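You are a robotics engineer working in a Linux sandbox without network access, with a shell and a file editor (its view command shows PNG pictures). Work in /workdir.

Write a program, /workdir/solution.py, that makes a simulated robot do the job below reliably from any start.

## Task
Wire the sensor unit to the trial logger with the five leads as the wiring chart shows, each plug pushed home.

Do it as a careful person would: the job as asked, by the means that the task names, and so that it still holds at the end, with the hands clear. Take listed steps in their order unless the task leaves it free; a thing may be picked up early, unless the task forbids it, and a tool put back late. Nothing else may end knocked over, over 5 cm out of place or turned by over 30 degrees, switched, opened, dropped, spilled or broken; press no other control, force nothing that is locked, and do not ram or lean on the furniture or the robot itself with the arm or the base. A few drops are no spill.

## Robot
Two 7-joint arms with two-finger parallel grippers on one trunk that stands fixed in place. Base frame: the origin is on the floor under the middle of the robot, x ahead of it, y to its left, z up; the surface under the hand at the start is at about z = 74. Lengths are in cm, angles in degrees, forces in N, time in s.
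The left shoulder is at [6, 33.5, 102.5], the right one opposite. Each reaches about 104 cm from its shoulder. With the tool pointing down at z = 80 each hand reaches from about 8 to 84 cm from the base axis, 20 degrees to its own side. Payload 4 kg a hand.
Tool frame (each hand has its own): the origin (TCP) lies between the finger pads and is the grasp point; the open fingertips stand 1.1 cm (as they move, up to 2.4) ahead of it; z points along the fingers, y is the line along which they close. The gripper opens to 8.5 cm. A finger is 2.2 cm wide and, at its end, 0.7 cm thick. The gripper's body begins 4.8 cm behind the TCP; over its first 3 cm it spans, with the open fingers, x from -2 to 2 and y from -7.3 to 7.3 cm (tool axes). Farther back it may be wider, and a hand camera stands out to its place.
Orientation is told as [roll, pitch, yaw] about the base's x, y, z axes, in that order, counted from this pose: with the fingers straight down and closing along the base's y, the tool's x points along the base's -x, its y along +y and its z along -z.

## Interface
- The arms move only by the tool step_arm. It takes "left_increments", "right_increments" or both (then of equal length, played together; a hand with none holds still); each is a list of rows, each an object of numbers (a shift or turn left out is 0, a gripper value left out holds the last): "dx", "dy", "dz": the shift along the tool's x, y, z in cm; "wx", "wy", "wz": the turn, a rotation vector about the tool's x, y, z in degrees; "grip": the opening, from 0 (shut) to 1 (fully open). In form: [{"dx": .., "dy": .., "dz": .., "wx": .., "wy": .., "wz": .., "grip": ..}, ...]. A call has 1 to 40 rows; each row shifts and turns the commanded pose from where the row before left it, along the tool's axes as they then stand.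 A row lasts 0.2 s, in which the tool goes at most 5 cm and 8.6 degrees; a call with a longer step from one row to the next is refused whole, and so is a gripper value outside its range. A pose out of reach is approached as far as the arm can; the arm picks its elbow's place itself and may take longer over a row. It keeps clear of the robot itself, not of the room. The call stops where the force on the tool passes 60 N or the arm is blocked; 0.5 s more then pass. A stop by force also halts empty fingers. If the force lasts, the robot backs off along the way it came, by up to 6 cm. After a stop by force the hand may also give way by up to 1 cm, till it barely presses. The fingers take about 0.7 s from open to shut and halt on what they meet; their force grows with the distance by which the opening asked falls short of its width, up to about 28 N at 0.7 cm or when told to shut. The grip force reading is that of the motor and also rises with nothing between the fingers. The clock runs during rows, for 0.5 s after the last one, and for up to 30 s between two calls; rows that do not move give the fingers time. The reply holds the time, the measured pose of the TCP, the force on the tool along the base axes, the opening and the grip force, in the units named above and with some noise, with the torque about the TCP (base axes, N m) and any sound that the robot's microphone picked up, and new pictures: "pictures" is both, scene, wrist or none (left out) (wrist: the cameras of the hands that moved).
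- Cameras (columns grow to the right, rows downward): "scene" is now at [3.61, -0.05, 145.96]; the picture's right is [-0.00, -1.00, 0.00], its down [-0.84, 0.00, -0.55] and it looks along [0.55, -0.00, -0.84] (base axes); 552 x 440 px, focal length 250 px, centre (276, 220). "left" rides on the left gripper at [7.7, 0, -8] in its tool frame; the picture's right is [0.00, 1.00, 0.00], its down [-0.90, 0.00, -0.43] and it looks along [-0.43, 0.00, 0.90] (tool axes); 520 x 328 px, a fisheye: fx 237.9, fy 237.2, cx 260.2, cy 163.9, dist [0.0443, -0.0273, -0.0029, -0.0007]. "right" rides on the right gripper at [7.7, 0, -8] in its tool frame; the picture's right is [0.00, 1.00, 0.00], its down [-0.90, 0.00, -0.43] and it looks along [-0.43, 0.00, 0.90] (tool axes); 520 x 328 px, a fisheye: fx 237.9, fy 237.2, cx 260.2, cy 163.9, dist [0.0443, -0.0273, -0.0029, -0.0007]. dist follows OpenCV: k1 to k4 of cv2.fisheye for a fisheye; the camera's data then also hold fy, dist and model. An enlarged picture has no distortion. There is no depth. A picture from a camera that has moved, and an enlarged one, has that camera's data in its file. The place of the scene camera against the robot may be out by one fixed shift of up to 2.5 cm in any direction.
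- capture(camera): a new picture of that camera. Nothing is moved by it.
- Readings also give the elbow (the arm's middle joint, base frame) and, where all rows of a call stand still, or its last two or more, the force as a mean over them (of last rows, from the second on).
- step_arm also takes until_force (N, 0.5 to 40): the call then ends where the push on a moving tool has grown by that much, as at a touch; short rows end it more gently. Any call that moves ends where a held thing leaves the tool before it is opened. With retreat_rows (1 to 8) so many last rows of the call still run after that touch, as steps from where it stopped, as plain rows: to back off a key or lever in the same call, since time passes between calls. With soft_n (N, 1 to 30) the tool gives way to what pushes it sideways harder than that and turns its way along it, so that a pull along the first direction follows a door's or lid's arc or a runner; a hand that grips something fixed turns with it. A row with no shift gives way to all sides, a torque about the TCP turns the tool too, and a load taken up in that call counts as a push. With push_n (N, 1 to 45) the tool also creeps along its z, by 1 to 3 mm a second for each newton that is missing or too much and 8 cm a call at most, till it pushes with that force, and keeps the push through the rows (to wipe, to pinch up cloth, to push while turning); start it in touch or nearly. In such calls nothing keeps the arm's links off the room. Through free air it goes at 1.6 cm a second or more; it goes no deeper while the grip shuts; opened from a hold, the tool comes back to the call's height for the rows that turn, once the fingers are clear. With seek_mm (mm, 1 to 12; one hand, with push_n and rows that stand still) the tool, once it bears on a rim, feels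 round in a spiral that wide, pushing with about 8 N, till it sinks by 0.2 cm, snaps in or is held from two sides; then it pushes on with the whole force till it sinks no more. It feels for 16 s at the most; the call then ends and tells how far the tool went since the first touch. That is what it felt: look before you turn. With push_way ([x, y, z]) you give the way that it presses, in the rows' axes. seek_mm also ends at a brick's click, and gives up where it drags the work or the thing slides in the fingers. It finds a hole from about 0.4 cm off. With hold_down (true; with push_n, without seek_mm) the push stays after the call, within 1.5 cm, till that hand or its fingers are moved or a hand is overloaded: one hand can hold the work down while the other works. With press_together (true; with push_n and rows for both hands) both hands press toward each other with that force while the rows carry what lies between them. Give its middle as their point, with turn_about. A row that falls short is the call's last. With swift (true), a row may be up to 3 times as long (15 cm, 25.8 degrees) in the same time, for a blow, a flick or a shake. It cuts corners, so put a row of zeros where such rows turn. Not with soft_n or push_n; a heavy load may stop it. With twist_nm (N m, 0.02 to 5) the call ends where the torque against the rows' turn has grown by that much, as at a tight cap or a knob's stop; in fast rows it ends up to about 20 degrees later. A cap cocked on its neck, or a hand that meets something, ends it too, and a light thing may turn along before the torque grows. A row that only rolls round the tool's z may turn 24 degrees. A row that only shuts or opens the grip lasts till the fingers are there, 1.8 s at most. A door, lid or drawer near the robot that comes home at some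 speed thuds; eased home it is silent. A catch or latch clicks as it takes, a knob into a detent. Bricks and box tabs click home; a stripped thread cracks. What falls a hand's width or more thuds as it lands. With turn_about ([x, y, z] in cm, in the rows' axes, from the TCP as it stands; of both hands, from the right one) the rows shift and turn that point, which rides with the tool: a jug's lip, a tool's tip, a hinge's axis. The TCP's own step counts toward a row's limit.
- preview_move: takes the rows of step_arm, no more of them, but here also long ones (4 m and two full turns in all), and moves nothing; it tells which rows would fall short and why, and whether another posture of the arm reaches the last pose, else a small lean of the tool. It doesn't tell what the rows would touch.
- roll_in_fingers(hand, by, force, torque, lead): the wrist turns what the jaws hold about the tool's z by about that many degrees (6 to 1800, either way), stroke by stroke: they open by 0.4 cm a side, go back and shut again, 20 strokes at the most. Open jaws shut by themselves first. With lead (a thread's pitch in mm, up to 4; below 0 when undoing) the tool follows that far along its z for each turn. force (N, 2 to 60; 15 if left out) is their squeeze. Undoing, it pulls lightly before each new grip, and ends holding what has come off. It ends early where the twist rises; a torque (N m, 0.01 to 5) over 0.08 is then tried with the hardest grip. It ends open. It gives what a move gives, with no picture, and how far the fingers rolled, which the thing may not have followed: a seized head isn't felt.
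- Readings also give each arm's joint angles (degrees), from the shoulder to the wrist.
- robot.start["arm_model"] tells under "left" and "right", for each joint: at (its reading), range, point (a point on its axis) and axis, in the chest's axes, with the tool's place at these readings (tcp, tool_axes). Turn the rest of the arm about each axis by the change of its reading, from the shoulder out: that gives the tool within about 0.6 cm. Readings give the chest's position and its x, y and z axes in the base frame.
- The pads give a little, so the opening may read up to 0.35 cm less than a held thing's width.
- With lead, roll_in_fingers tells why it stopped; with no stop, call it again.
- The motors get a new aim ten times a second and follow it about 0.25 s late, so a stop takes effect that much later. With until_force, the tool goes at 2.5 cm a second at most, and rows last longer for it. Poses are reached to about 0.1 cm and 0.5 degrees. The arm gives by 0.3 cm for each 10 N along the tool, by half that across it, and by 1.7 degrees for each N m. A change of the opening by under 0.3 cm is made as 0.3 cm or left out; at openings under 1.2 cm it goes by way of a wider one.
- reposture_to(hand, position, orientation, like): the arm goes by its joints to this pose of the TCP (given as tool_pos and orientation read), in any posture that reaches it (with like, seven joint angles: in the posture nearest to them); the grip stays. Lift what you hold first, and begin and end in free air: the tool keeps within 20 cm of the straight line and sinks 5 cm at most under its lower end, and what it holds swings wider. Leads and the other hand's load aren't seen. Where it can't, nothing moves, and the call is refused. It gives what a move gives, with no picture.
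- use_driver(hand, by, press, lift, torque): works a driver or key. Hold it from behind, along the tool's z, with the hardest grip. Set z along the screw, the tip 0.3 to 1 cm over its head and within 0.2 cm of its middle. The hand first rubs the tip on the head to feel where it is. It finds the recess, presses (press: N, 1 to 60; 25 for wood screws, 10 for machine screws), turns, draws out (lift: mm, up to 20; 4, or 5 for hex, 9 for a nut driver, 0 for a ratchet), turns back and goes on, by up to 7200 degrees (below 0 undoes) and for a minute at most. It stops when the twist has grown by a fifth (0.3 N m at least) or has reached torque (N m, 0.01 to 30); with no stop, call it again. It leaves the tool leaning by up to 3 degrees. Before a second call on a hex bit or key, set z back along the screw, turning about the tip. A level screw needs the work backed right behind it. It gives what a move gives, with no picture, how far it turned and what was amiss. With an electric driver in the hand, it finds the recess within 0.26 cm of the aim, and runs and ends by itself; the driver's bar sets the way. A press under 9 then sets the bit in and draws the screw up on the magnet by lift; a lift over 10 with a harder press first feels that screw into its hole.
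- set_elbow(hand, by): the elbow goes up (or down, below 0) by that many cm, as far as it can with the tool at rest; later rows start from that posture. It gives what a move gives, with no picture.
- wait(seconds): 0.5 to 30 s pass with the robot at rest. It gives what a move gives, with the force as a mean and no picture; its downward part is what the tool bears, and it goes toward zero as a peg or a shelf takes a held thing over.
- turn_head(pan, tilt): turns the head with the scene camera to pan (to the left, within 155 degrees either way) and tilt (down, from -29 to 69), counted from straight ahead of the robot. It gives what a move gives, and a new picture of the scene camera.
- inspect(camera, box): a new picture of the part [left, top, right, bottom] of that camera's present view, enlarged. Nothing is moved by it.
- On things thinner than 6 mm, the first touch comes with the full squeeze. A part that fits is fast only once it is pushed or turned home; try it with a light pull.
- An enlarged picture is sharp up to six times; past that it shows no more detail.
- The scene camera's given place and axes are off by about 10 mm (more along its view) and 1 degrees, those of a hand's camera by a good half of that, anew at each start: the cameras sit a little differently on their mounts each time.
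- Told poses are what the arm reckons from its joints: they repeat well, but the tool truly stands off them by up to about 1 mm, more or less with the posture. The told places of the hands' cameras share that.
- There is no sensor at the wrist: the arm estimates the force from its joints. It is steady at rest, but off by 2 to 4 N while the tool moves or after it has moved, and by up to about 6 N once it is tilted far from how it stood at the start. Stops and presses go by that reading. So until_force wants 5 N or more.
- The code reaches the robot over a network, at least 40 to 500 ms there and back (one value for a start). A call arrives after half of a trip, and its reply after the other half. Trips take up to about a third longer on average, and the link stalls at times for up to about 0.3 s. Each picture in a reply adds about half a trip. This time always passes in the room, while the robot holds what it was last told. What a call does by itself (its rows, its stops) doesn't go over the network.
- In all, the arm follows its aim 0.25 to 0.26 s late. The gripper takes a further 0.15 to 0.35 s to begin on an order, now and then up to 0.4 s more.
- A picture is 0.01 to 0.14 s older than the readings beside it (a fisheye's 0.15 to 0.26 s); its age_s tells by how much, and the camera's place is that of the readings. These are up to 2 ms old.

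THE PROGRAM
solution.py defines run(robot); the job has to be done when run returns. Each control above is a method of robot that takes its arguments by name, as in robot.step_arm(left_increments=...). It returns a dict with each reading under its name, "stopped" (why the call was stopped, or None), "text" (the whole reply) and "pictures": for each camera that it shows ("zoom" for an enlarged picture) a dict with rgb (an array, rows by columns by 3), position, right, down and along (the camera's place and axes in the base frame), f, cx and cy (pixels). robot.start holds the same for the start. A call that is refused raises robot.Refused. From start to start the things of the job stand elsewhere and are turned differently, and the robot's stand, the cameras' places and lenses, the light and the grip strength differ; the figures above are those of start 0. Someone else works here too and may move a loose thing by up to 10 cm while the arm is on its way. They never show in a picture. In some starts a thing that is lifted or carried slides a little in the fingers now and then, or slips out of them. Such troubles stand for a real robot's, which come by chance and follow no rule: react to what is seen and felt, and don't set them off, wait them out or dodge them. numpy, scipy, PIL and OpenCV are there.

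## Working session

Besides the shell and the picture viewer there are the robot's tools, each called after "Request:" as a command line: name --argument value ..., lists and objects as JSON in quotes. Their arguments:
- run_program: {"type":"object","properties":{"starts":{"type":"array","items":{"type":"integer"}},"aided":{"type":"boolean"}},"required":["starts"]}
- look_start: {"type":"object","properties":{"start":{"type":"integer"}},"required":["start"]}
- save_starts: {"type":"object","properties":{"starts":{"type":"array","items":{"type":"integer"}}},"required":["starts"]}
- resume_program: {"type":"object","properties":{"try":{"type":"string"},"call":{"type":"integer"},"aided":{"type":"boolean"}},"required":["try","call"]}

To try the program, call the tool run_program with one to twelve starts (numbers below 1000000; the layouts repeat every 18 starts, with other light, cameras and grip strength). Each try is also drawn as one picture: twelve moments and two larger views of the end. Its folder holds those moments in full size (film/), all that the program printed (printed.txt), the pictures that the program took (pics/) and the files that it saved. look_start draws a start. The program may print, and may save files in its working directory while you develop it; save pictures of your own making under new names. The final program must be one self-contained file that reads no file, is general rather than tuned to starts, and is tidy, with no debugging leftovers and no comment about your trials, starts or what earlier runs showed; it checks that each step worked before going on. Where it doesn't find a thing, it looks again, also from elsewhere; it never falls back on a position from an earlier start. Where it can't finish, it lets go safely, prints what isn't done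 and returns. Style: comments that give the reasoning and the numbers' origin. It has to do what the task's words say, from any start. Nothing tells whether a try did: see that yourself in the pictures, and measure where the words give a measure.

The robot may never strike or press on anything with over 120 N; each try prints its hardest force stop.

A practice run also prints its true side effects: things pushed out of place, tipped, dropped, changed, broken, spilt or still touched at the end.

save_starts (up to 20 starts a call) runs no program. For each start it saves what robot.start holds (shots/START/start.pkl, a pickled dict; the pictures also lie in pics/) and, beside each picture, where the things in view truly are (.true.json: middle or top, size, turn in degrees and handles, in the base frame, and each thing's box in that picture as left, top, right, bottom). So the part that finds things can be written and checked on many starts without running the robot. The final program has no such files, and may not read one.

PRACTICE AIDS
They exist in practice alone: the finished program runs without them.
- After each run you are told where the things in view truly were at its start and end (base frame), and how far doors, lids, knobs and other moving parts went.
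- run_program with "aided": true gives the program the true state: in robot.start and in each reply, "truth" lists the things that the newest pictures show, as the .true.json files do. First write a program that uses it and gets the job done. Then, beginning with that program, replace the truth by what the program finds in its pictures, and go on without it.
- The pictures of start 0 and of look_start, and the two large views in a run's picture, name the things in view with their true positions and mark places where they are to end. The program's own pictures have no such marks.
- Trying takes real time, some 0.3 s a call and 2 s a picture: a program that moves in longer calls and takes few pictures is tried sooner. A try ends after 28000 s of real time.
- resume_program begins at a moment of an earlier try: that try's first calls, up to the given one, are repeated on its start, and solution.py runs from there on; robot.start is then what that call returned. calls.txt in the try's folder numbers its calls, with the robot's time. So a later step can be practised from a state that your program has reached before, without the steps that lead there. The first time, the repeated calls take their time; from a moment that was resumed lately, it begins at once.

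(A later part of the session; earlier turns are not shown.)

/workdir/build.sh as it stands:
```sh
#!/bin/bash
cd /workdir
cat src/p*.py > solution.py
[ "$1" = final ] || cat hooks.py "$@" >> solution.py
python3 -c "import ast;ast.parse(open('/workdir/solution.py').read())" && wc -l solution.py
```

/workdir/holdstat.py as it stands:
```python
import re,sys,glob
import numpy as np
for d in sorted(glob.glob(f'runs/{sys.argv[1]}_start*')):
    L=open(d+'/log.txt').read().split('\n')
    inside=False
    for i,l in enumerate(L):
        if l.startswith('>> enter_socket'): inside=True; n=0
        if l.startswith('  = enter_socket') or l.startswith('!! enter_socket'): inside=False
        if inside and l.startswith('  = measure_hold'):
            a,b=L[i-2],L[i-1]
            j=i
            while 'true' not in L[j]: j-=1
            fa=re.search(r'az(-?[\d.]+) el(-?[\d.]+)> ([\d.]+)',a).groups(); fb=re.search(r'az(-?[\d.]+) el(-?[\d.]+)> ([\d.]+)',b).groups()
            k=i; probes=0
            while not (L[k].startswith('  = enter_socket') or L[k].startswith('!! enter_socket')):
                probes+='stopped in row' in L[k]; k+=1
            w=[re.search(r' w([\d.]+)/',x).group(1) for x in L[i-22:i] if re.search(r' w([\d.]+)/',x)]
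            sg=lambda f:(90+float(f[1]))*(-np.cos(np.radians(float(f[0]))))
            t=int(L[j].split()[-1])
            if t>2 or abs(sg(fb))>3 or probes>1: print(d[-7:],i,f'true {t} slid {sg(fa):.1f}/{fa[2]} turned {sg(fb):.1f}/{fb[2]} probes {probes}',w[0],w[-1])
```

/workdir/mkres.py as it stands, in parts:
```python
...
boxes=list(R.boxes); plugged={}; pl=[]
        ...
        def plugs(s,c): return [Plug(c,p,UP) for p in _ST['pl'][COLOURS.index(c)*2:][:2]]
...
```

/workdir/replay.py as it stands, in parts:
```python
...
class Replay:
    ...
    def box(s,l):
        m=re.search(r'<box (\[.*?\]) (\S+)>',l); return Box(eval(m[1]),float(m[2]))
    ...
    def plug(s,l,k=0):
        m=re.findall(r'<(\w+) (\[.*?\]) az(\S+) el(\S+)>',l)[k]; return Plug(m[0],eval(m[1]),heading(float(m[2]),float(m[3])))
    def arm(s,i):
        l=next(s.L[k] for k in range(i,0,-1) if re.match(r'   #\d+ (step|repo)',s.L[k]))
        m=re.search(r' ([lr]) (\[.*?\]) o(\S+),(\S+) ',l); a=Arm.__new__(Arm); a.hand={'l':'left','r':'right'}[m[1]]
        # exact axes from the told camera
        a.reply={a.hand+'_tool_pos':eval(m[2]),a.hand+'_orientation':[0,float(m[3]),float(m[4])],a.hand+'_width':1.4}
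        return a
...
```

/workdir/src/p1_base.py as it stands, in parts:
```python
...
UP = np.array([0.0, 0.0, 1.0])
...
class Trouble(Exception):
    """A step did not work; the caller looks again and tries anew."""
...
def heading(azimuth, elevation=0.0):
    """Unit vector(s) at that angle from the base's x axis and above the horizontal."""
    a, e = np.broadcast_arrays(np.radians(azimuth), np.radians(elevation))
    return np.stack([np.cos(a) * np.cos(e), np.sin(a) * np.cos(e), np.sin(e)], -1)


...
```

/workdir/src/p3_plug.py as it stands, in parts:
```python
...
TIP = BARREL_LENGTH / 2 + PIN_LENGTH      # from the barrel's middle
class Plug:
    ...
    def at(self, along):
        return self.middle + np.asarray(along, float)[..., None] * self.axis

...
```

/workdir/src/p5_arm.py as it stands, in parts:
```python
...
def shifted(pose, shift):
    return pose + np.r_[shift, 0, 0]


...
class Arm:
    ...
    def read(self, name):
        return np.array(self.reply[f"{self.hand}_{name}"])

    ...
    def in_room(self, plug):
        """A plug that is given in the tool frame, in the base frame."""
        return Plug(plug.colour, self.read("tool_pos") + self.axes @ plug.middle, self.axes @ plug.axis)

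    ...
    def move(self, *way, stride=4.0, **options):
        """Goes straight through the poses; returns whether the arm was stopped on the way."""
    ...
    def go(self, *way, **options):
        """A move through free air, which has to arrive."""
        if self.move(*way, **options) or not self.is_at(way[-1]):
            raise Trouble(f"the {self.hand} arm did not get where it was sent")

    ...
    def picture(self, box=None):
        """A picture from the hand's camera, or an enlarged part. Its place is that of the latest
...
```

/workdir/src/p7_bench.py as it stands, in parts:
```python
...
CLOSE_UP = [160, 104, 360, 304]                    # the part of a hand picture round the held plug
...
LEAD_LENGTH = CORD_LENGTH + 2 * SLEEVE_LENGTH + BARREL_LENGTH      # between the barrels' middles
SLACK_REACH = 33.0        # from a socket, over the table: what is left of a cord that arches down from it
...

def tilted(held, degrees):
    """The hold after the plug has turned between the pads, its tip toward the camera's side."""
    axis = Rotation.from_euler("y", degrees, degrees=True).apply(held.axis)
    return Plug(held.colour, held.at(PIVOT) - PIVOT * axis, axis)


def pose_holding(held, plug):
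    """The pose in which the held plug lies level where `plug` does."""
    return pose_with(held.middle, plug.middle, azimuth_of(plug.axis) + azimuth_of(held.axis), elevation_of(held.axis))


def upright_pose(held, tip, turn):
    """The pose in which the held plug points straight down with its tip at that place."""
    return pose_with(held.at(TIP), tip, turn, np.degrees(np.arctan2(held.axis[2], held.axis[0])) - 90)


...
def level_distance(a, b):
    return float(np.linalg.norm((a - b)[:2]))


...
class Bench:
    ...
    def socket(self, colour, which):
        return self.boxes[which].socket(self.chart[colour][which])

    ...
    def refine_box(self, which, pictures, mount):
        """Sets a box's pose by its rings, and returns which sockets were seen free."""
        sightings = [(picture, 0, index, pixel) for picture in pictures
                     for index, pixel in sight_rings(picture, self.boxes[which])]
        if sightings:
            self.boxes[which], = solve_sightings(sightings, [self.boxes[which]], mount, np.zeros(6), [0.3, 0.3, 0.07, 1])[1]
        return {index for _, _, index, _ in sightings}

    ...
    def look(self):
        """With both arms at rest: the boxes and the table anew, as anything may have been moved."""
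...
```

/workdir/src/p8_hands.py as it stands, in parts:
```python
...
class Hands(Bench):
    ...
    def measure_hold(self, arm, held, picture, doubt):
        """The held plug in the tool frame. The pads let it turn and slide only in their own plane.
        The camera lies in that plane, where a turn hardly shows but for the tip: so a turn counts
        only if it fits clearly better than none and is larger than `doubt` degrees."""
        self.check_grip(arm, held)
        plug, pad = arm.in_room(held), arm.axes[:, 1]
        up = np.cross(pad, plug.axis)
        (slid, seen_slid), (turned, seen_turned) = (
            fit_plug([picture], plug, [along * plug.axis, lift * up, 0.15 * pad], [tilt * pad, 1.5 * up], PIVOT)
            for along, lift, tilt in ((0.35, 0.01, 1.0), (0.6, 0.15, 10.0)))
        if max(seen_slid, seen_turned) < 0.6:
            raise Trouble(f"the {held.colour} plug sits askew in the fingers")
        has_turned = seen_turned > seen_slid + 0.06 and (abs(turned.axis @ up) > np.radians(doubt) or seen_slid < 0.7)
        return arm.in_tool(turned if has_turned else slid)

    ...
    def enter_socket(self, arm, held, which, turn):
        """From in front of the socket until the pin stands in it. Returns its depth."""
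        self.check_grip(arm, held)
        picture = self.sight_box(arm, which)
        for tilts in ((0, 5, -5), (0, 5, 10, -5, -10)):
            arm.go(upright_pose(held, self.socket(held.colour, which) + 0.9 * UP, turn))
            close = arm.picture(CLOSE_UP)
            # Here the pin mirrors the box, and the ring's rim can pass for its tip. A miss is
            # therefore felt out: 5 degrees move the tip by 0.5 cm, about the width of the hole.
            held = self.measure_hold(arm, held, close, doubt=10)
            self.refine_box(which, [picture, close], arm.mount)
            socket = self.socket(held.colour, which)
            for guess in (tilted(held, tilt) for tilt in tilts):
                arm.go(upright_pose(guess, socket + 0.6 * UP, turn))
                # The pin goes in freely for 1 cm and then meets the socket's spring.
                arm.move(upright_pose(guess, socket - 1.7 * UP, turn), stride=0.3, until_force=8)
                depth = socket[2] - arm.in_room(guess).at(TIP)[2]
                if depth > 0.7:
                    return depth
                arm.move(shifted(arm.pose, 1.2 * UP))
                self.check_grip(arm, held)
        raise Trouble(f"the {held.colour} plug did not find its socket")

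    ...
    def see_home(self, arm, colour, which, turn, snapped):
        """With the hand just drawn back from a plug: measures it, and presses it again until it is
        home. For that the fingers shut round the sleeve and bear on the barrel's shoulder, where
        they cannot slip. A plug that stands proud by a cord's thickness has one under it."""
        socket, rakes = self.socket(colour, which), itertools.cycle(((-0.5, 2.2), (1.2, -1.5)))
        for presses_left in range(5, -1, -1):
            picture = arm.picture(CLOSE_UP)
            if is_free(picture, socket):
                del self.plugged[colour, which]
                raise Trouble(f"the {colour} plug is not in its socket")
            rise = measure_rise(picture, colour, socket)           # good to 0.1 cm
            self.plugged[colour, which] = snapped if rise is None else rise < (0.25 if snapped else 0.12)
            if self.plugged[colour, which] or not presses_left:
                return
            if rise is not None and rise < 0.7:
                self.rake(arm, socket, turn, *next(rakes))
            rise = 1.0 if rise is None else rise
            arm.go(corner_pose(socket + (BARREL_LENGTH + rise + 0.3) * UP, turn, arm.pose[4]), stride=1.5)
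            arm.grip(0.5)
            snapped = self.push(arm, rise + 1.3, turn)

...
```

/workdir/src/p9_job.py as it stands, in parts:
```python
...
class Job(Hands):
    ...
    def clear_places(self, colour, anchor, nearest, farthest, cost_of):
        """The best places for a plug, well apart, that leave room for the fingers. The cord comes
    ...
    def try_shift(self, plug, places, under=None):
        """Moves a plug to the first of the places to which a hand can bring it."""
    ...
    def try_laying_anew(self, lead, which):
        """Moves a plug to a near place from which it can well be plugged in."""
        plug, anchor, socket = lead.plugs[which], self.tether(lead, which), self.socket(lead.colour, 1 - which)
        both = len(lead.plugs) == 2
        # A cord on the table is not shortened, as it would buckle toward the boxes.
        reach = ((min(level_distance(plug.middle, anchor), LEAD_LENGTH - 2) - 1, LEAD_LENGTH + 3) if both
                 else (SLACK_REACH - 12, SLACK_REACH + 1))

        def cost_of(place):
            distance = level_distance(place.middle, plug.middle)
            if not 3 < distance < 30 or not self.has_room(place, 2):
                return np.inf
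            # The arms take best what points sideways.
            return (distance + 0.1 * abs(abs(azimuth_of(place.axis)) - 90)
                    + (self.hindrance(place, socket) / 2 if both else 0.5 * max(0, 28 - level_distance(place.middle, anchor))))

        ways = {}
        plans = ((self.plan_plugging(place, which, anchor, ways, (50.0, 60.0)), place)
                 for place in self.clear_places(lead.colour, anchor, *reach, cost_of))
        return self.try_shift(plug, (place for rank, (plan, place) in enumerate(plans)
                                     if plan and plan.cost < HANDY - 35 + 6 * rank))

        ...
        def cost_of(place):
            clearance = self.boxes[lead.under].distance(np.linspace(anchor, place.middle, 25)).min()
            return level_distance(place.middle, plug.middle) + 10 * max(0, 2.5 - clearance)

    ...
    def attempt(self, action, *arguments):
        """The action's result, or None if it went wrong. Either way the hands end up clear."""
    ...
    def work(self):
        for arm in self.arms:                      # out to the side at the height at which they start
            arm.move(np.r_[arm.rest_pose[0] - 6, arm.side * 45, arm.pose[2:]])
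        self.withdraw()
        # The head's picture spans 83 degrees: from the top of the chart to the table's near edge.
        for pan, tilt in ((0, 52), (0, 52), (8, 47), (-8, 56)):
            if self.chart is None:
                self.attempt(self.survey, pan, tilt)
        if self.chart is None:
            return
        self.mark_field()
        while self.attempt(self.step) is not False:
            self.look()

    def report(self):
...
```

```bash
cd /workdir && python3 - <<'EOF'
import re
p='src/p8_hands.py'; s=open(p).read()
a=s.index("        for tilts in ((0, 5, -5)"); b=s.index("        raise Trouble(f\"the {held.colour} plug did not find its socket\")")
s=s[:a]+'''        # The hole takes the tip from 0.2 cm off. The picture is better than that except along its
        # view, so a miss is felt out that way. Each miss may turn the plug, so it is measured anew.
        for misses, ahead in enumerate((0, 0, 0.3, -0.3, 0, 0.6, -0.6)):
            arm.go(upright_pose(held, self.socket(held.colour, which) + 1.4 * UP, turn))
            close = arm.picture(CLOSE_UP)
            held = self.measure_hold(arm, held, close, doubt=-1 if misses else 10)
            self.refine_box(which, [picture, close], arm.mount)
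            aim = self.socket(held.colour, which) + ahead * heading(turn)
            arm.go(upright_pose(held, aim + 0.6 * UP, turn))
            # The pin goes in freely for 1 cm and then meets the socket's spring.
            arm.move(upright_pose(held, aim - 1.7 * UP, turn), stride=0.3, until_force=8)
            depth = aim[2] - arm.in_room(held).at(TIP)[2]
            if depth > 0.7:
                return depth
            arm.move(shifted(arm.pose, 1.2 * UP))
'''+s[b:]
s=s.replace("has_turned = seen_turned > seen_slid + 0.06 and (abs(turned.axis @ up) > np.radians(doubt) or seen_slid < 0.7)",
 "has_turned = doubt < 0 or seen_turned > seen_slid + 0.06 and (abs(turned.axis @ up) > np.radians(doubt) or seen_slid < 0.7)")
s=s.replace("itertools.cycle(((-0.5, 2.2), (1.2, -1.5)))","itertools.cycle(((1.2, -1.5), (-0.5, 2.2)))")
open(p,'w').write(s)
p='src/p7_bench.py'; s=open(p).read()
a=s.index("def tilted("); b=s.index("def pose_holding")
s=s[:a]+s[b:]
open(p,'w').write(s)
p='src/p9_job.py'; s=open(p).read()
old=s[s.index("        # A cord on the table is not shortened"):s.index("        def cost_of(place):\n            distance")]
new='''        # A cord on the table is not shortened, as it would buckle toward the boxes.
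        reach = ((min(level_distance(plug.middle, anchor), LEAD_LENGTH - 2) - 1, LEAD_LENGTH + 3) if both
                 else (SLACK_REACH - 12, SLACK_REACH + 1))
        # A plug that has sprung back shows that its cord comes round something, such as other
        # plugs. Every other time it is therefore swung about where it points from.
        pivot = anchor
        if not both and self.attempts["try_laying_anew", lead.colour, which] % 2 == 0:
            behind = plug.at(-np.arange(10, SLACK_REACH))
            pivot = behind[np.argmin([min(level_distance(point, box.socket(k)) for box in self.boxes for k in range(5)) for point in behind])]
            reach = level_distance(plug.middle, pivot) + np.array([-5, 2])

'''
s=s.replace(old,new)
s=s.replace("self.clear_places(lead.colour, anchor, *reach, cost_of))\n        return self.try_shift(plug, (place","self.clear_places(lead.colour, pivot, *reach, cost_of))\n        return self.try_shift(plug, (place")
open(p,'w').write(s)
EOF
grep -n "pivot" src/p9_job.py; cat mkres.py
```

```text
79:        pivot = anchor
82:            pivot = behind[np.argmin([min(level_distance(point, box.socket(k)) for box in self.boxes for k in range(5)) for point in behind])]
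83:            reach = level_distance(plug.middle, pivot) + np.array([-5, 2])
95:                 for place in self.clear_places(lead.colour, pivot, *reach, cost_of))
# python3 mkres.py run call [extra.py] : builds solution.py that restores the Job from the log and goes on
import sys,subprocess,base64
from replay import *
run,call=sys.argv[1],int(sys.argv[2])
R=Replay(run); L=R.L
end=next((i for i,l in enumerate(L) if re.match(r'   #(\d+) ',l) and int(l.split()[0][1:])>call),len(L))
boxes=list(R.boxes); plugged={}; pl=[]
for i,l in enumerate(L[:end]):
    if l.startswith('  = follow_box') or (l.startswith('  = solve_sightings') and i>70):
        b=R.box(l); k=int(np.argmin([np.linalg.norm(b.middle-x.middle) for x in boxes])); boxes[k]=boxes[k].moved(b.middle,b.yaw)
    m=re.match(r'>> see_home \[(\w+) (\w+) (\d)',l)
    if m: plugged[m[2],int(m[3])]=True
for i in R.find('  = sight_lead')[:5]: pl+=[eval(x) for x in re.findall(r'<\w+ (\[.*?\])',L[i])]
st=dict(boxes=[(b.middle.tolist(),b.yaw,b.print.astype(np.float16).tobytes(),b.print.shape) for b in boxes],plugged=plugged,mount={k:v.tolist() for k,v in R.mount.items()},pl=pl)
open('res_.py','w').write(f'''
import pickle as _pk, base64 as _b64
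_ST=_pk.loads(_b64.b64decode({base64.b64encode(pickle.dumps(st))!r}))
def _restore(self):
    self.head=Head(self.robot,0,52); self.head.mount=np.array(_ST['mount']['scene'])
    for a in self.arms: a.mount=np.array(_ST['mount'][a.hand])
    self.boxes=[Box(m,y,np.frombuffer(p,np.float16).reshape(s).astype(np.float32)) for m,y,p,s in _ST['boxes']]
    self.chart=dict(red=(0,1),blue=(1,0),yellow=(2,3),green=(3,4),white=(4,2)); self.plugged=dict(_ST['plugged'])
    class T:
        def plugs(s,c): return [Plug(c,p,UP) for p in _ST['pl'][COLOURS.index(c)*2:][:2]]
    self.table=T(); self.mark_field()
def _go(self):
    self.withdraw(); self.look()
    n=0
    while n<_STEPS and self.attempt(self.step) is not False:
        self.look(); n+=1
_STEPS=99
def _work(self):
    _restore(self); _go(self)
Job.work=_work
Job.report=lambda self:None
''')
subprocess.run(['./build.sh','res_.py']+sys.argv[3:])
```

```bash
cd /workdir && python3 - <<'EOF'
p='src/p9_job.py'; s=open(p).read()
old=s[s.index("        # A plug that has sprung back"):s.index("        def cost_of(place):\n            distance")]
new='''        # A plug that has sprung back shows that its cord comes round something, such as other
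        # plugs. Every second attempt therefore swings it about the sockets that it points from.
        pivot = anchor
        if not both and self.attempts["try_laying_anew", lead.colour, which] % 2 == 0:
            sockets = [box.socket(index) for box in self.boxes for index in range(5)]
            pivot = min(plug.at(-np.arange(10, SLACK_REACH)), key=lambda point: min(level_distance(point, s) for s in sockets))
            reach = level_distance(plug.middle, pivot) + np.array([-5, 2])

'''
s=s.replace(old,new)
s=s.replace('''        while self.attempt(self.step) is not False:
            self.look()
''','''        most = 0
        while self.attempt(self.step) is not False:
            if len(self.plugged) > most:           # the cords now lie otherwise, so what failed may work
                most = len(self.plugged)
                self.attempts.clear()
            self.look()
''')
open(p,'w').write(s)
EOF
./build.sh
```

```text
1886 solution.py
```

Request:
run_program --starts '[0,2,3,5,7,12,14,32,18,20,30,19]' --aided true

```text
start 0: the program ran to its end; ended at 896 s after 459 calls; force stops 0; side effects: none; picture: runs/024_start0/film.png
truly, at the start (base frame, cm): red lead middle [47.8, -4.7, 74.3]; red plug middle [54.2, 19.1, 74.7], turned 151.0 degrees; red plug middle [45.8, -29.5, 74.7], turned -3.0 degrees; blue lead middle [55.8, -4.4, 74.3]; blue plug middle [60.9, 19.9, 74.7], turned 169.0 degrees; blue plug middle [51.1, -28.8, 74.7], turned -11.0 degrees; yellow lead middle [46.7, 15.3, 74.3]; yellow plug middle [51.2, 39.6, 74.7], turned 169.0 degrees; yellow plug middle [42.9, -9.2, 74.7], turned -8.0 degrees; green lead middle [56.7, 8.0, 74.4]; green plug middle [55.6, 32.9, 74.7], turned -177.0 degrees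; green plug middle [59.3, -16.7, 74.7], turned 8.0 degrees; white lead middle [48.0, 6.0, 74.5]; white plug middle [46.9, 30.4, 74.7], turned -175.0 degrees; white plug middle [44.1, -18.3, 74.7], turned -10.0 degrees; sensor unit middle [71.6, 17.1, 76.4], turned -92.0 degrees
truly, at the end (base frame, cm): red lead middle [77.1, 11.4, 85.8]; red plug middle [71.9, 25.1, 79.4], turned 44.0 degrees; red plug middle [71.8, -4.0, 79.4], turned 172.0 degrees; blue lead middle [74.0, 6.8, 83.9]; blue plug middle [71.8, 21.1, 79.4], turned 5.0 degrees; blue plug middle [72.8, -0.1, 79.4], turned 109.0 degrees; yellow lead middle [76.5, 1.2, 85.6]; yellow plug middle [71.6, 17.1, 79.4], turned -5.0 degrees; yellow plug middle [69.9, -11.7, 79.4], turned 137.0 degrees; green lead middle [75.8, -0.2, 86.9]; green plug middle [71.5, 13.1, 79.4], turned 32.0 degrees; green plug middle [68.9, -15.6, 79.4], turned 176.0 degrees; white lead middle [78.7, -1.3, 84.6]; white plug middle [71.4, 9.1, 79.4], turned 8.0 degrees; white plug middle [70.8, -7.9, 79.4], turned 139.0 degrees

start 2: the program ran to its end; ended at 783 s after 458 calls; force stops 0; side effects: none; picture: runs/024_start2/film.png
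truly, at the start (base frame, cm): red lead middle [40.8, 10.3, 74.3]; red plug middle [40.0, 35.1, 74.7], turned -179.0 degrees; red plug middle [41.6, -14.6, 74.7], turned 2.0 degrees; blue lead middle [53.5, 11.5, 74.3]; blue plug middle [55.0, 36.4, 74.7], turned 176.0 degrees; blue plug middle [52.1, -13.3, 74.7], turned -3.0 degrees; yellow lead middle [31.5, 9.5, 74.3]; yellow plug middle [30.5, 34.4, 74.7], turned -178.0 degrees; yellow plug middle [32.4, -15.4, 74.7], turned 3.0 degrees; green lead middle [48.3, -1.5, 74.3]; green plug middle [44.9, 23.2, 74.7], turned -173.0 degrees; green plug middle [51.7, -26.1, 74.7], turned 8.0 degrees; white lead middle [35.6, -4.8, 74.3]; white plug middle [34.5, 20.0, 74.7], turned -178.0 degrees; white plug middle [36.8, -29.7, 74.7], turned 3.0 degrees; trial logger middle [64.4, -6.8, 76.4], turned -81.0 degrees
truly, at the end (base frame, cm): red lead middle [66.1, 14.0, 87.6]; red plug middle [60.1, 26.2, 79.4], turned 83.0 degrees; red plug middle [63.7, -2.8, 79.4], turned -166.0 degrees; blue lead middle [66.7, 9.0, 87.9]; blue plug middle [59.9, 22.2, 79.4], turned 4.0 degrees; blue plug middle [63.1, 1.1, 79.4], turned 132.0 degrees; yellow lead middle [68.1, 5.4, 86.2]; yellow plug middle [59.8, 18.2, 79.4], turned -10.0 degrees; yellow plug middle [65.0, -10.7, 79.4], turned -137.0 degrees; green lead middle [67.0, 2.3, 87.9]; green plug middle [59.6, 14.2, 79.4], turned 44.0 degrees; green plug middle [65.6, -14.7, 79.4], turned -167.0 degrees; white lead middle [67.3, 6.5, 86.0]; white plug middle [59.4, 10.2, 79.4], turned 10.0 degrees; white plug middle [64.4, -6.8, 79.4], turned -167.0 degrees

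start 3: the program ran to its end; ended at 801 s after 472 calls; force stops 0; side effects: none; picture: runs/024_start3/film.png
truly, at the start (base frame, cm): red lead middle [28.9, -1.2, 74.3]; red plug middle [29.4, 23.7, 74.7], turned 179.0 degrees; red plug middle [28.5, -26.1, 74.7], turned -1.0 degrees; blue lead middle [49.7, 2.6, 74.3]; blue plug middle [49.1, 27.5, 74.7], turned -179.0 degrees; blue plug middle [50.4, -22.3, 74.7], turned 2.0 degrees; yellow lead middle [25.0, 13.7, 74.3]; yellow plug middle [24.1, 38.6, 74.7], turned -178.0 degrees; yellow plug middle [26.0, -11.1, 74.7], turned 3.0 degrees; green lead middle [44.1, 15.7, 74.3]; green plug middle [48.6, 40.2, 74.7], turned 169.0 degrees; green plug middle [39.6, -8.8, 74.7], turned -10.0 degrees; white lead middle [31.9, 14.6, 74.3]; white plug middle [30.0, 39.4, 74.7], turned -176.0 degrees; white plug middle [33.8, -10.2, 74.7], turned 5.0 degrees; trial logger middle [59.2, -2.5, 76.4], turned -86.0 degrees
truly, at the end (base frame, cm): red lead middle [62.9, 17.8, 88.0]; red plug middle [57.4, 31.2, 79.4], turned 31.0 degrees; red plug middle [59.0, 1.5, 79.4], turned -173.0 degrees; blue lead middle [58.8, 17.1, 83.9]; blue plug middle [57.5, 27.3, 79.4], turned -79.0 degrees; blue plug middle [58.7, 5.5, 79.4], turned -180.0 degrees; yellow lead middle [63.5, 7.6, 87.7]; yellow plug middle [57.6, 23.2, 79.4], turned 12.0 degrees; yellow plug middle [59.5, -6.5, 79.4], turned 151.0 degrees; green lead middle [62.9, 4.9, 89.2]; green plug middle [57.7, 19.2, 79.4], turned 2.0 degrees; green plug middle [59.8, -10.5, 79.4], turned -173.0 degrees; white lead middle [59.4, 3.0, 82.4]; white plug middle [57.8, 15.2, 79.4], turned 3.0 degrees; white plug middle [59.2, -2.5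, 79.4], turned 163.0 degrees; sensor unit middle [57.6, 23.2, 76.4], turned -88.0 degrees

start 5: the program ran to its end; ended at 781 s after 467 calls; force stops 0; side effects: none; picture: runs/024_start5/film.png
truly, at the start (base frame, cm): red lead middle [36.1, 11.9, 74.3]; red plug middle [34.8, 36.7, 74.7], turned 4.0 degrees; red plug middle [36.1, -13.0, 74.7], turned 5.0 degrees; blue lead middle [45.0, 14.1, 74.3]; blue plug middle [44.5, 39.0, 74.7], turned -179.0 degrees; blue plug middle [45.5, -10.8, 74.7], turned 2.0 degrees; yellow lead middle [26.6, 3.1, 74.3]; yellow plug middle [27.1, 28.0, 74.7], turned 178.0 degrees; yellow plug middle [26.1, -21.8, 74.7], turned -1.0 degrees; green lead middle [48.3, 5.0, 74.3]; green plug middle [47.5, 29.8, 74.7], turned -179.0 degrees; green plug middle [49.1, -19.9, 74.7], turned 2.0 degrees; white lead middle [34.0, 0.6, 74.3]; white plug middle [34.2, 25.5, 74.7], turned 179.0 degrees; white plug middle [33.9, -24.3, 74.7], turned 0.0 degrees; trial logger middle [56.4, -2.8, 76.4], turned -88.0 degrees
truly, at the end (base frame, cm): red lead middle [57.0, 17.1, 84.0]; red plug middle [56.7, 31.1, 79.4], turned 41.0 degrees; red plug middle [56.2, 1.2, 79.4], turned -173.0 degrees; blue lead middle [56.1, 14.1, 83.7]; blue plug middle [56.4, 27.1, 79.4], turned 4.0 degrees; blue plug middle [56.1, 5.2, 79.4], turned 119.0 degrees; yellow lead middle [61.1, 9.6, 88.0]; yellow plug middle [56.0, 23.1, 79.4], turned 28.0 degrees; yellow plug middle [56.5, -6.8, 79.4], turned -170.0 degrees; green lead middle [59.5, 5.6, 89.3]; green plug middle [55.6, 19.2, 79.4], turned 22.0 degrees; green plug middle [56.6, -10.8, 79.4], turned -172.0 degrees; white lead middle [62.6, 8.4, 88.2]; white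 plug middle [55.3, 15.2, 79.4], turned -15.0 degrees; white plug middle [56.4, -2.8, 79.4], turned -179.0 degrees; sensor unit middle [56.0, 23.1, 76.4], turned -95.0 degrees

start 7: the program ran to its end; ended at 872 s after 484 calls; force stops 0; side effects: none; picture: runs/024_start7/film.png
truly, at the start (base frame, cm): red lead middle [36.2, 3.3, 74.3]; red plug middle [35.2, 28.2, 74.7], turned -178.0 degrees; red plug middle [37.1, -21.6, 74.7], turned 3.0 degrees; blue lead middle [48.5, 14.7, 74.3]; blue plug middle [48.5, 39.6, 74.8], turned 15.0 degrees; blue plug middle [48.1, -10.2, 74.7], turned 179.0 degrees; yellow lead middle [25.7, 12.2, 74.3]; yellow plug middle [24.8, 37.1, 74.7], turned -178.0 degrees; yellow plug middle [26.7, -12.6, 74.7], turned 3.0 degrees; green lead middle [45.7, 1.5, 74.3]; green plug middle [41.9, 26.1, 74.7], turned -172.0 degrees; green plug middle [49.6, -23.1, 74.7], turned 9.0 degrees; white lead middle [31.6, 4.0, 74.3]; white plug middle [30.3, 28.9, 74.7], turned -177.0 degrees; white plug middle [32.9, -20.8, 74.7], turned 4.0 degrees; sensor unit middle [54.6, 22.1, 76.4], turned -83.0 degrees
truly, at the end (base frame, cm): red lead middle [60.2, 17.8, 87.1]; red plug middle [53.5, 30.1, 79.4], turned 59.0 degrees; red plug middle [57.4, 1.1, 79.4], turned -175.0 degrees; blue lead middle [55.7, 13.9, 83.4]; blue plug middle [54.0, 26.1, 79.4], turned -74.0 degrees; blue plug middle [57.0, 5.0, 79.4], turned -154.0 degrees; yellow lead middle [62.1, 8.1, 86.0]; yellow plug middle [54.5, 22.1, 79.4], turned 20.0 degrees; yellow plug middle [58.1, -6.9, 79.4], turned -167.0 degrees; green lead middle [62.2, 3.6, 87.3]; green plug middle [55.1, 18.2, 79.4], turned 5.0 degrees; green plug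 middle [58.4, -10.9, 79.4], turned 138.0 degrees; white lead middle [63.6, 9.0, 86.3]; white plug middle [55.6, 14.2, 79.4], turned 56.0 degrees; white plug middle [57.7, -2.9, 79.4], turned 176.0 degrees; sensor unit middle [54.5, 22.1, 76.4], turned -82.0 degrees

start 12: the program ran to its end; ended at 853 s after 446 calls; force stops 0; side effects: none; picture: runs/024_start12/film.png
truly, at the start (base frame, cm): red lead middle [35.5, 10.5, 74.3]; red plug middle [37.0, 35.4, 74.7], turned 174.0 degrees; red plug middle [34.9, -14.4, 74.7], turned -1.0 degrees; blue lead middle [44.9, 18.6, 74.3]; blue plug middle [45.2, 43.5, 74.7], turned 179.0 degrees; blue plug middle [44.7, -6.3, 74.7], turned 0.0 degrees; yellow lead middle [33.3, 24.6, 74.3]; yellow plug middle [38.2, 49.0, 74.7], turned 168.0 degrees; yellow plug middle [28.5, 0.2, 74.7], turned -11.0 degrees; green lead middle [41.0, 9.6, 74.3]; green plug middle [42.5, 34.4, 74.7], turned 176.0 degrees; green plug middle [39.6, -15.3, 74.7], turned -3.0 degrees; white lead middle [28.4, 13.6, 74.3]; white plug middle [30.3, 38.4, 74.7], turned 175.0 degrees; white plug middle [26.6, -11.2, 74.7], turned -4.0 degrees; sensor unit middle [56.6, 26.7, 76.4], turned -94.0 degrees
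truly, at the end (base frame, cm): red lead middle [61.8, 21.0, 88.9]; red plug middle [57.3, 34.7, 79.4], turned 7.0 degrees; red plug middle [57.6, 5.6, 79.4], turned 166.0 degrees; blue lead middle [59.5, 17.3, 83.5]; blue plug middle [56.9, 30.7, 79.4], turned -8.0 degrees; blue plug middle [58.7, 9.4, 79.4], turned 117.0 degrees; yellow lead middle [61.2, 11.3, 88.1]; yellow plug middle [56.6, 26.7, 79.4], turned -28.0 degrees; yellow plug middle [55.4, -2.1, 79.4], turned 142.0 degrees; green lead middle [58.6, 9.7, 89.6]; green plug middle [56.3, 22.7, 79.4], turned 22.0 degrees; green plug middle [54.3, -6.0, 79.4], turned 165.0 degrees; white lead middle [63.2, 8.5, 87.8]; white plug middle [56.0, 18.7, 79.4], turned 9.0 degrees; white plug middle [56.5, 1.7, 79.4], turned 123.0 degrees; sensor unit middle [56.6, 26.7, 76.4], turned -94.0 degrees

start 14: the program ran to its end; ended at 843 s after 442 calls; force stops 0; side effects: none; picture: runs/024_start14/film.png
truly, at the start (base frame, cm): red lead middle [46.2, 4.7, 74.3]; red plug middle [46.0, 29.6, 74.7], turned -180.0 degrees; red plug middle [46.4, -20.2, 74.7], turned 1.0 degrees; blue lead middle [57.3, 4.9, 74.3]; blue plug middle [57.9, 29.8, 74.7], turned 178.0 degrees; blue plug middle [56.9, -20.0, 74.7], turned -1.0 degrees; yellow lead middle [40.9, -9.4, 74.3]; yellow plug middle [39.1, 15.5, 74.7], turned -176.0 degrees; yellow plug middle [43.1, -34.2, 74.7], turned 6.0 degrees; green lead middle [54.5, -4.2, 74.3]; green plug middle [53.4, 20.7, 74.7], turned -178.0 degrees; green plug middle [55.7, -29.0, 74.7], turned 3.0 degrees; white lead middle [42.7, 1.1, 74.3]; white plug middle [42.6, 26.0, 74.7], turned 179.0 degrees; white plug middle [43.5, -23.7,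 74.7], turned 4.0 degrees; trial logger middle [66.3, -13.1, 76.4], turned -99.0 degrees
truly, at the end (base frame, cm): red lead middle [72.1, 6.6, 87.9]; red plug middle [67.5, 20.1, 79.4], turned 59.0 degrees; red plug middle [66.9, -9.1, 79.4], turned 170.0 degrees; blue lead middle [70.9, 2.4, 83.5]; blue plug middle [68.2, 16.1, 79.4], turned 13.0 degrees; blue plug middle [67.6, -5.2, 79.4], turned 130.0 degrees; yellow lead middle [73.2, -3.3, 86.2]; yellow plug middle [68.9, 12.2, 79.4], turned 0.0 degrees; yellow plug middle [65.6, -17.0, 79.4], turned 178.0 degrees; green lead middle [70.2, -6.0, 86.5]; green plug middle [69.6, 8.3, 79.4], turned 5.0 degrees; green plug middle [65.0, -21.0, 79.4], turned 139.0 degrees; white lead middle [75.2, -5.9, 84.5]; white plug middle [70.3, 4.3, 79.4], turned 7.0 degrees; white plug middle [66.3, -13.1, 79.4], turned 113.0 degrees

start 32: the program ran to its end; ended at 812 s after 453 calls; force stops 0; side effects: none; picture: runs/024_start32/film.png
truly, at the start (base frame, cm): red lead middle [46.2, 4.7, 74.3]; red plug middle [46.0, 29.6, 74.7], turned -180.0 degrees; red plug middle [46.5, -20.2, 74.7], turned 1.0 degrees; blue lead middle [57.3, 4.9, 74.3]; blue plug middle [57.9, 29.8, 74.7], turned 178.0 degrees; blue plug middle [56.9, -20.0, 74.7], turned -1.0 degrees; yellow lead middle [41.0, -9.4, 74.3]; yellow plug middle [39.1, 15.5, 74.7], turned -176.0 degrees; yellow plug middle [43.1, -34.2, 74.7], turned 6.0 degrees; green lead middle [54.5, -4.1, 74.3]; green plug middle [53.4, 20.7, 74.7], turned -178.0 degrees; green plug middle [55.7, -29.0, 74.7], turned 3.0 degrees; white lead middle [42.7, 1.2, 74.3]; white plug middle [42.6, 26.0, 74.7], turned 179.0 degrees; white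 plug middle [43.5, -23.7, 74.7], turned 4.0 degrees; trial logger middle [66.3, -13.1, 76.4], turned -99.0 degrees
truly, at the end (base frame, cm): red lead middle [72.6, 6.6, 86.7]; red plug middle [67.5, 20.1, 79.4], turned 58.0 degrees; red plug middle [66.9, -9.1, 79.4], turned 174.0 degrees; blue lead middle [74.4, 3.8, 86.4]; blue plug middle [68.2, 16.2, 79.4], turned 8.0 degrees; blue plug middle [67.6, -5.2, 79.4], turned 139.0 degrees; yellow lead middle [73.4, -3.2, 85.1]; yellow plug middle [68.9, 12.2, 79.4], turned -1.0 degrees; yellow plug middle [65.6, -17.0, 79.4], turned -178.0 degrees; green lead middle [72.6, -8.0, 85.6]; green plug middle [69.6, 8.3, 79.4], turned 8.0 degrees; green plug middle [64.9, -21.0, 79.4], turned 125.0 degrees; white lead middle [74.9, -6.0, 83.9]; white plug middle [70.3, 4.4, 79.4], turned 12.0 degrees; white plug middle [66.3, -13.1, 79.4], turned 112.0 degrees

start 18: the program ran to its end; ended at 810 s after 487 calls; force stops 0; side effects: none; picture: runs/024_start18/film.png
truly, at the start (base frame, cm): red lead middle [47.8, -4.7, 74.3]; red plug middle [54.2, 19.1, 74.7], turned 151.0 degrees; red plug middle [45.8, -29.5, 74.7], turned -3.0 degrees; blue lead middle [55.8, -4.4, 74.3]; blue plug middle [60.9, 19.9, 74.7], turned 169.0 degrees; blue plug middle [51.1, -28.8, 74.7], turned -11.0 degrees; yellow lead middle [46.7, 15.2, 74.3]; yellow plug middle [51.2, 39.6, 74.7], turned 169.0 degrees; yellow plug middle [42.9, -9.2, 74.7], turned -8.0 degrees; green lead middle [56.7, 8.0, 74.4]; green plug middle [55.6, 32.9, 74.7], turned -177.0 degrees; green plug middle [59.3, -16.7, 74.7], turned 8.0 degrees; white lead middle [48.0, 6.0, 74.5]; white plug middle [46.9, 30.3, 74.7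], turned -175.0 degrees; white plug middle [44.1, -18.3, 74.7], turned -10.0 degrees; trial logger middle [70.8, -7.9, 76.4], turned -104.0 degrees
truly, at the end (base frame, cm): red lead middle [77.5, 10.9, 87.4]; red plug middle [71.9, 25.1, 79.4], turned 49.0 degrees; red plug middle [71.8, -4.0, 79.4], turned 173.0 degrees; blue lead middle [74.6, 7.8, 83.4]; blue plug middle [71.8, 21.1, 79.4], turned -1.0 degrees; blue plug middle [72.8, -0.1, 79.4], turned 106.0 degrees; yellow lead middle [76.1, 1.5, 87.5]; yellow plug middle [71.6, 17.1, 79.4], turned 5.0 degrees; yellow plug middle [69.9, -11.8, 79.4], turned 139.0 degrees; green lead middle [74.1, -0.3, 89.4]; green plug middle [71.5, 13.1, 79.4], turned 25.0 degrees; green plug middle [68.9, -15.6, 79.4], turned 176.0 degrees; white lead middle [78.4, -1.0, 87.3]; white plug middle [71.4, 9.1, 79.4], turned 8.0 degrees; white plug middle [70.8, -7.9, 79.4], turned 140.0 degrees

start 20: the program ran to its end; ended at 837 s after 473 calls; force stops 0; side effects: none; picture: runs/024_start20/film.png
truly, at the start (base frame, cm): red lead middle [40.8, 10.3, 74.3]; red plug middle [40.0, 35.2, 74.7], turned -179.0 degrees; red plug middle [41.6, -14.6, 74.7], turned 2.0 degrees; blue lead middle [53.5, 11.5, 74.3]; blue plug middle [55.0, 36.4, 74.7], turned 176.0 degrees; blue plug middle [52.1, -13.3, 74.7], turned -3.0 degrees; yellow lead middle [31.5, 9.5, 74.3]; yellow plug middle [30.5, 34.4, 74.7], turned -178.0 degrees; yellow plug middle [32.5, -15.4, 74.7], turned 3.0 degrees; green lead middle [48.3, -1.5, 74.3]; green plug middle [44.9, 23.2, 74.7], turned -173.0 degrees; green plug middle [51.8, -26.1, 74.7], turned 8.0 degrees; white lead middle [35.6, -4.8, 74.3];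 white plug middle [34.4, 20.1, 74.7], turned -178.0 degrees; white plug middle [36.8, -29.7, 74.7], turned 3.0 degrees; sensor unit middle [59.7, 18.3, 76.4], turned -92.0 degrees
truly, at the end (base frame, cm): red lead middle [61.7, 11.9, 83.3]; red plug middle [60.1, 26.2, 79.4], turned 94.0 degrees; red plug middle [63.7, -2.8, 79.4], turned -167.0 degrees; blue lead middle [62.0, 8.5, 84.1]; blue plug middle [59.9, 22.2, 79.4], turned 3.0 degrees; blue plug middle [63.1, 1.2, 79.4], turned 133.0 degrees; yellow lead middle [68.0, 5.4, 86.2]; yellow plug middle [59.8, 18.3, 79.4], turned -11.0 degrees; yellow plug middle [65.0, -10.7, 79.4], turned -143.0 degrees; green lead middle [67.1, 2.3, 87.6]; green plug middle [59.6, 14.3, 79.4], turned 40.0 degrees; green plug middle [65.6, -14.6, 79.4], turned -167.0 degrees; white lead middle [67.6, 6.4, 85.9]; white plug middle [59.4, 10.3, 79.4], turned 12.0 degrees; white plug middle [64.4, -6.8, 79.4], turned -171.0 degrees

start 30: the program ran to its end; ended at 1029 s after 536 calls; force stops 1, the hardest at 60 N; side effects: none; picture: runs/024_start30/film.png
truly, at the start (base frame, cm): red lead middle [35.5, 10.5, 74.3]; red plug middle [37.0, 35.4, 74.7], turned 174.0 degrees; red plug middle [34.9, -14.4, 74.7], turned -1.0 degrees; blue lead middle [44.9, 18.6, 74.3]; blue plug middle [45.2, 43.5, 74.7], turned 179.0 degrees; blue plug middle [44.7, -6.3, 74.7], turned 0.0 degrees; yellow lead middle [33.3, 24.6, 74.3]; yellow plug middle [38.2, 49.0, 74.7], turned 168.0 degrees; yellow plug middle [28.5, 0.2, 74.7], turned -11.0 degrees; green lead middle [41.0, 9.6, 74.3]; green plug middle [42.5, 34.4, 74.7], turned 176.0 degrees; green plug middle [39.6, -15.3, 74.7], turned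 -3.0 degrees; white lead middle [28.4, 13.6, 74.3]; white plug middle [30.3, 38.4, 74.7], turned 175.0 degrees; white plug middle [26.6, -11.2, 74.7], turned -4.0 degrees; trial logger middle [56.5, 1.7, 76.4], turned -106.0 degrees
truly, at the end (base frame, cm): red lead middle [62.0, 20.9, 88.5]; red plug middle [57.3, 34.7, 79.4], turned 19.0 degrees; red plug middle [57.7, 5.6, 79.4], turned 157.0 degrees; blue lead middle [59.4, 17.4, 83.3]; blue plug middle [56.9, 30.7, 79.4], turned 2.0 degrees; blue plug middle [58.8, 9.4, 79.4], turned 115.0 degrees; yellow lead middle [56.0, 13.8, 81.6]; yellow plug middle [56.6, 26.7, 79.4], turned 19.0 degrees; yellow plug middle [55.4, -2.1, 79.4], turned -166.0 degrees; green lead middle [60.2, 9.3, 88.1]; green plug middle [56.3, 22.7, 79.4], turned 26.0 degrees; green plug middle [54.3, -6.0, 79.4], turned 162.0 degrees; white lead middle [63.1, 13.3, 87.1]; white plug middle [56.0, 18.7, 79.4], turned 35.0 degrees; white plug middle [56.5, 1.7, 79.4], turned 173.0 degrees; sensor unit middle [56.6, 26.7, 76.4], turned -94.0 degrees

start 19: the program ran to its end; ended at 813 s after 464 calls; force stops 0; side effects: none; picture: runs/024_start19/film.png
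truly, at the start (base frame, cm): red lead middle [36.3, -16.6, 74.3]; red plug middle [36.3, 8.3, 74.7], turned 179.0 degrees; red plug middle [36.3, -41.5, 74.7], turned 0.0 degrees; blue lead middle [46.5, -7.6, 74.3]; blue plug middle [45.8, 16.2, 74.7], turned 17.0 degrees; blue plug middle [47.3, -31.1, 74.7], turned -158.0 degrees; yellow lead middle [26.7, -13.5, 74.3]; yellow plug middle [28.0, 11.4, 74.7], turned 177.0 degrees; yellow plug middle [25.5, -38.3, 74.7], turned -2.0 degrees; green lead middle [45.2, 1.2, 74.4]; green plug middle [42.0, 25.9, 74.7], turned -173.0 degrees; green plug middle [48.5, -23.4, 74.7], turned 8.0 degrees; white lead middle [33.3, -5.8, 74.3]; white plug middle [32.7, 18.9, 74.7], turned 3.0 degrees; white plug middle [27.4, -29.5, 74.8], turned 136.0 degrees; trial logger middle [57.2, -17.2, 76.4], turned -92.0 degrees
truly, at the end (base frame, cm): red lead middle [62.5, 1.1, 87.9]; red plug middle [57.0, 16.2, 79.4], turned -68.0 degrees; red plug middle [57.4, -13.2, 79.4], turned 178.0 degrees; blue lead middle [62.6, -0.7, 87.4]; blue plug middle [56.5, 12.2, 79.4], turned 36.0 degrees; blue plug middle [57.5, -9.3, 79.4], turned 176.0 degrees; yellow lead middle [61.1, -4.9, 88.0]; yellow plug middle [56.0, 8.2, 79.4], turned 34.0 degrees; yellow plug middle [57.0, -21.2, 79.4], turned -175.0 degrees; green lead middle [60.4, -8.7, 88.2]; green plug middle [55.5, 4.3, 79.4], turned -16.0 degrees; green plug middle [56.9, -25.2, 79.4], turned 168.0 degrees; white lead middle [63.4, -10.2, 86.6]; white plug middle [55.0, 0.3, 79.4], turned 1.0 degrees; white plug middle [57.2, -17.2, 79.4], turned 111.0 degrees
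```

```bash
cd /workdir && mkdir -p keep && cp -r src keep/src_024 && python3 summ.py 024 | sed -E 's/(red|blue|yellow|green|white)([01][LR][0-9]+)c[0-9]+@[0-9]+/\1\2/g' | cut -c1-420 | grep .; python3 holdstat.py 024 | awk '{split($8,a,"/"); if ($4>3 || a[1]>5.5 || $10>1) print}'; python3 holdstat.py 024 | wc -l; grep -n "passed\|60 N" runs/024_start30/log.txt | cut -c1-300
```

```text
024_start0 t=892 SHIFT-white@77 white0L50 SHIFT-white@187 white1L50 yellow0L50 yellow1L50 red1R50 red0R40 SHIFT-green@698 green1R50 green0R50 SHIFT-blue@906 blue0L50 blue1L50 r0.16 r0.16 r0.19 
024_start12 t=849 white0R60 white1L50 SHIFT-yellow@265 yellow0L60 yellow1L50 red1R40 red0L50 SHIFT-green@647 green1R50 green0R50 SHIFT-blue@858 blue0L60 blue1L50 
024_start14 t=839 yellow1R50 SHIFT-yellow@150 yellow0R50 white0L50 white1L50 red1R50 red0R50 SHIFT-green@661 green0R50 green1L40 SHIFT-blue@872 blue0L40 blue1L50 r0.19 r0.19 r0.16 r0.19 r0.16 r0.17 
024_start18 t=808 SHIFT-white@77 white0L50 SHIFT-white@187 white1L50 yellow0L50 SHIFT-yellow@414 yellow1L50 red1R50 red0R40 SHIFT-green@764 green1L50 green0R50 SHIFT-blue@977 blue0L50 blue1L50 
024_start19 t=811 white0L50 white1R50 yellow1L60 yellow0R50 red1R60 red0R50 SHIFT-green@613 SHIFT-green@643 green0L50 SHIFT-green@752 green1L50 SHIFT-blue@895 blue1L40 blue0R50 
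024_start2 t=781 yellow0L60 SHIFT-yellow@151 yellow1L40 white1R50 white0R50 r-0.17 red1R50 red0R50 SHIFT-green@663 green1R50 green0R50 SHIFT-blue@868 SHIFT-blue@898 blue0L60 blue1L50 
024_start20 t=834 yellow0L60 SHIFT-yellow@151 yellow1L50 white1R50 white0R50 red1R50 red0R50 SHIFT-green@666 green1R50 green0R50 SHIFT-blue@871 SHIFT-blue@901 blue0L60 blue1L50 r-0.42 REVISIT@1118 
024_start3 t=800 yellow0R60 SHIFT-yellow@167 yellow1L50 red1R50 SHIFT-red@405 red0L50 white0L60 white1L50 SHIFT-green@723 green0L60 green1L50 SHIFT-blue@930 SHIFT-blue@960 blue1R50 blue0L60 r-0.17 
024_start30 t=1025 white1R40 SHIFT-white@207 white0R50 SHIFT-yellow@363 yellow0R50 REF@416 yellow1L50 red1R40 red0L50 SHIFT-green@747 green1R50 green0R50 SHIFT-blue@958 blue0L60 blue1L50 r0.32 RAKE@1138 nosnap r0.39 RAKE@1174 nosnap r0.41 RAKE@1210 nosnap r0.22 r0.20 r0.22 r0.20 r0.34 REVISIT@1286 r0.16 r0.16 r0.17 r0.26 
024_start32 t=809 yellow1R50 SHIFT-yellow@150 yellow0R50 white0L50 white1L50 red1R50 red0R50 SHIFT-green@660 green0R50 green1L40 SHIFT-blue@866 blue0L40 blue1L50 r-0.61 REVISIT@1069 r-0.53 
024_start5 t=779 yellow1R50 SHIFT-yellow@152 yellow0R50 white1R50 SHIFT-white@387 white0R50 red1R40 red0R40 SHIFT-blue@715 blue0L60 blue1L50 SHIFT-green@923 green1L40 green0R50 
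024_start7 t=869 yellow0R60 SHIFT-yellow@157 yellow1L50 white1R50 white0R50 red1R50 red0R50 SHIFT-green@671 green0R50 green1L40 SHIFT-blue@882 SHIFT-blue@912 SHIFT-blue@943 blue0L60 blue1L50 r0.18 
start12 1009 true 4 slid -0.7/0.92 turned 2.3/0.98 probes 1 1.41 1.41
start18 507 true 7 slid 1.4/0.94 turned 4.9/0.98 probes 1 1.35 1.35
start18 525 true 7 slid 2.5/0.87 turned 6.4/0.95 probes 0 1.35 1.35
start18 829 true 5 slid 3.3/0.97 turned 3.6/0.98 probes 0 1.4 1.35
start20 819 true 0 slid 0.6/0.91 turned 6.8/0.88 probes 1 1.4 1.4
_start3 111 true 82 slid 0.7/0.97 turned 1.9/0.97 probes 0 1.37 1.37
_start3 1024 true 1 slid 0.5/0.92 turned 16.4/0.88 probes 0 1.4 1.4
start30 107 true 3 slid 2.7/0.93 turned 0.9/0.90 probes 4 1.4 1.4
start30 121 true 2 slid 1.9/0.93 turned -6.4/0.97 probes 3 1.4 1.4
start30 135 true 9 slid 0.4/0.81 turned 7.7/0.95 probes 2 1.4 1.4
start30 613 true 5 slid 0.4/0.88 turned 3.0/0.95 probes 1 1.4 1.4
_start7 111 true 4 slid 2.4/0.86 turned 6.5/0.99 probes 1 1.39 1.39
24
1231:   #506 step t974.6 l [58.18,9.57,84.5] o-41.7,-16.4 F[-0.6,-0.5,5.4] w0.76/9.2 q[10,39,-26,120,131,30,45] stops so far: 1, the hardest at 60 N | stopped in row 3 (left hand): the force on the tool passed its limit at 60 N (the readings are from after the stop); the commanded pose is now the me
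1234:   #507 step t976.4 l [58.17,9.58,84.5] o-41.7,-16.3 F[1.5,-1.0,2.5] w2.2/0.1 q[10,39,-26,120,131,30,45] stops so far: 1, the hardest at 60 N
1237:   #508 step t978.1 l [55.01,10.52,88.15] o-41.8,-16.3 F[2.4,-2.7,1.3] w2.2/0.0 q[11,31,-26,125,126,27,47] stops so far: 1, the hardest at 60 N
1245:   #511 step t983.1 l [50.44,11.9,93.42] o-18.5,-16.0 F[1.7,1.2,0.8] w2.2/0.0 q[-2,26,-41,106,35,40,139] stops so far: 1, the hardest at 60 N
1249:   #512 repo t988.5 l [67.31,23.42,107.32] o53.9,130.4 F[2.5,-1.8,1.3] w2.2/0.0 q[-27,22,-47,115,-49,-22,80] stops so far: 1, the hardest at 60 N
1252:   #513 repo t993.3 l [49.04,57.62,102.94] o34.1,-74.7 F[2.9,0.7,0.0] w2.2/0.1 q[-42,26,-47,97,-122,-74,54] stops so far: 1, the hardest at 60 N
1255:   #514 repo t995.1 l [41.99,54.04,101.97] o28.1,-64.8 F[2.0,0.4,-1.0] w2.2/0.0 q[-44,27,-49,93,-136,-86,50] stops so far: 1, the hardest at 60 N
1289:   #520 step t1002.6 l [42.03,54.03,101.98] o28.1,-64.8 F[1.6,0.4,-0.4] w2.2/0.0 q[-43,27,-49,93,-136,-87,50] stops so far: 1, the hardest at 60 N
1292:   #521 repo t1006.3 l [51.01,32.13,96.56] o10.4,-47.3 F[0.9,1.0,0.5] w2.2/0.1 q[-25,38,-64,95,-128,-81,-2] stops so far: 1, the hardest at 60 N
1295:   #522 repo t1010.1 l [50.56,11.8,93.39] o-10.1,-16.0 F[2.3,0.3,1.1] w2.2/0.0 q[-15,48,-76,96,-123,-70,-57] stops so far: 1, the hardest at 60 N
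1305:   #525 step t1013.9 l [54.87,10.47,86.79] o-29.9,-16.2 F[0.8,0.1,0.9] w2.2/0.2 q[-11,45,-60,114,-90,-43,-88] stops so far: 1, the hardest at 60 N
1313:   #528 step t1017.4 l [50.69,11.71,93.43] o-9.9,-16.0 F[1.4,1.0,-0.3] w2.2/0.1 q[-15,46,-73,96,-126,-68,-55] stops so far: 1, the hardest at 60 N
1318:   #529 repo t1021.2 l [51.34,32.68,96.72] o8.6,-45.8 F[2.1,0.3,0.9] w2.2/0.1 q[-27,37,-63,95,-130,-79,-1] stops so far: 1, the hardest at 60 N
1321:   #530 repo t1024.8 l [42.01,54.0,102.02] o27.9,-64.7 F[2.4,-0.2,0.9] w2.2/0.1 q[-44,27,-50,93,-136,-87,50] stops so far: 1, the hardest at 60 N
```

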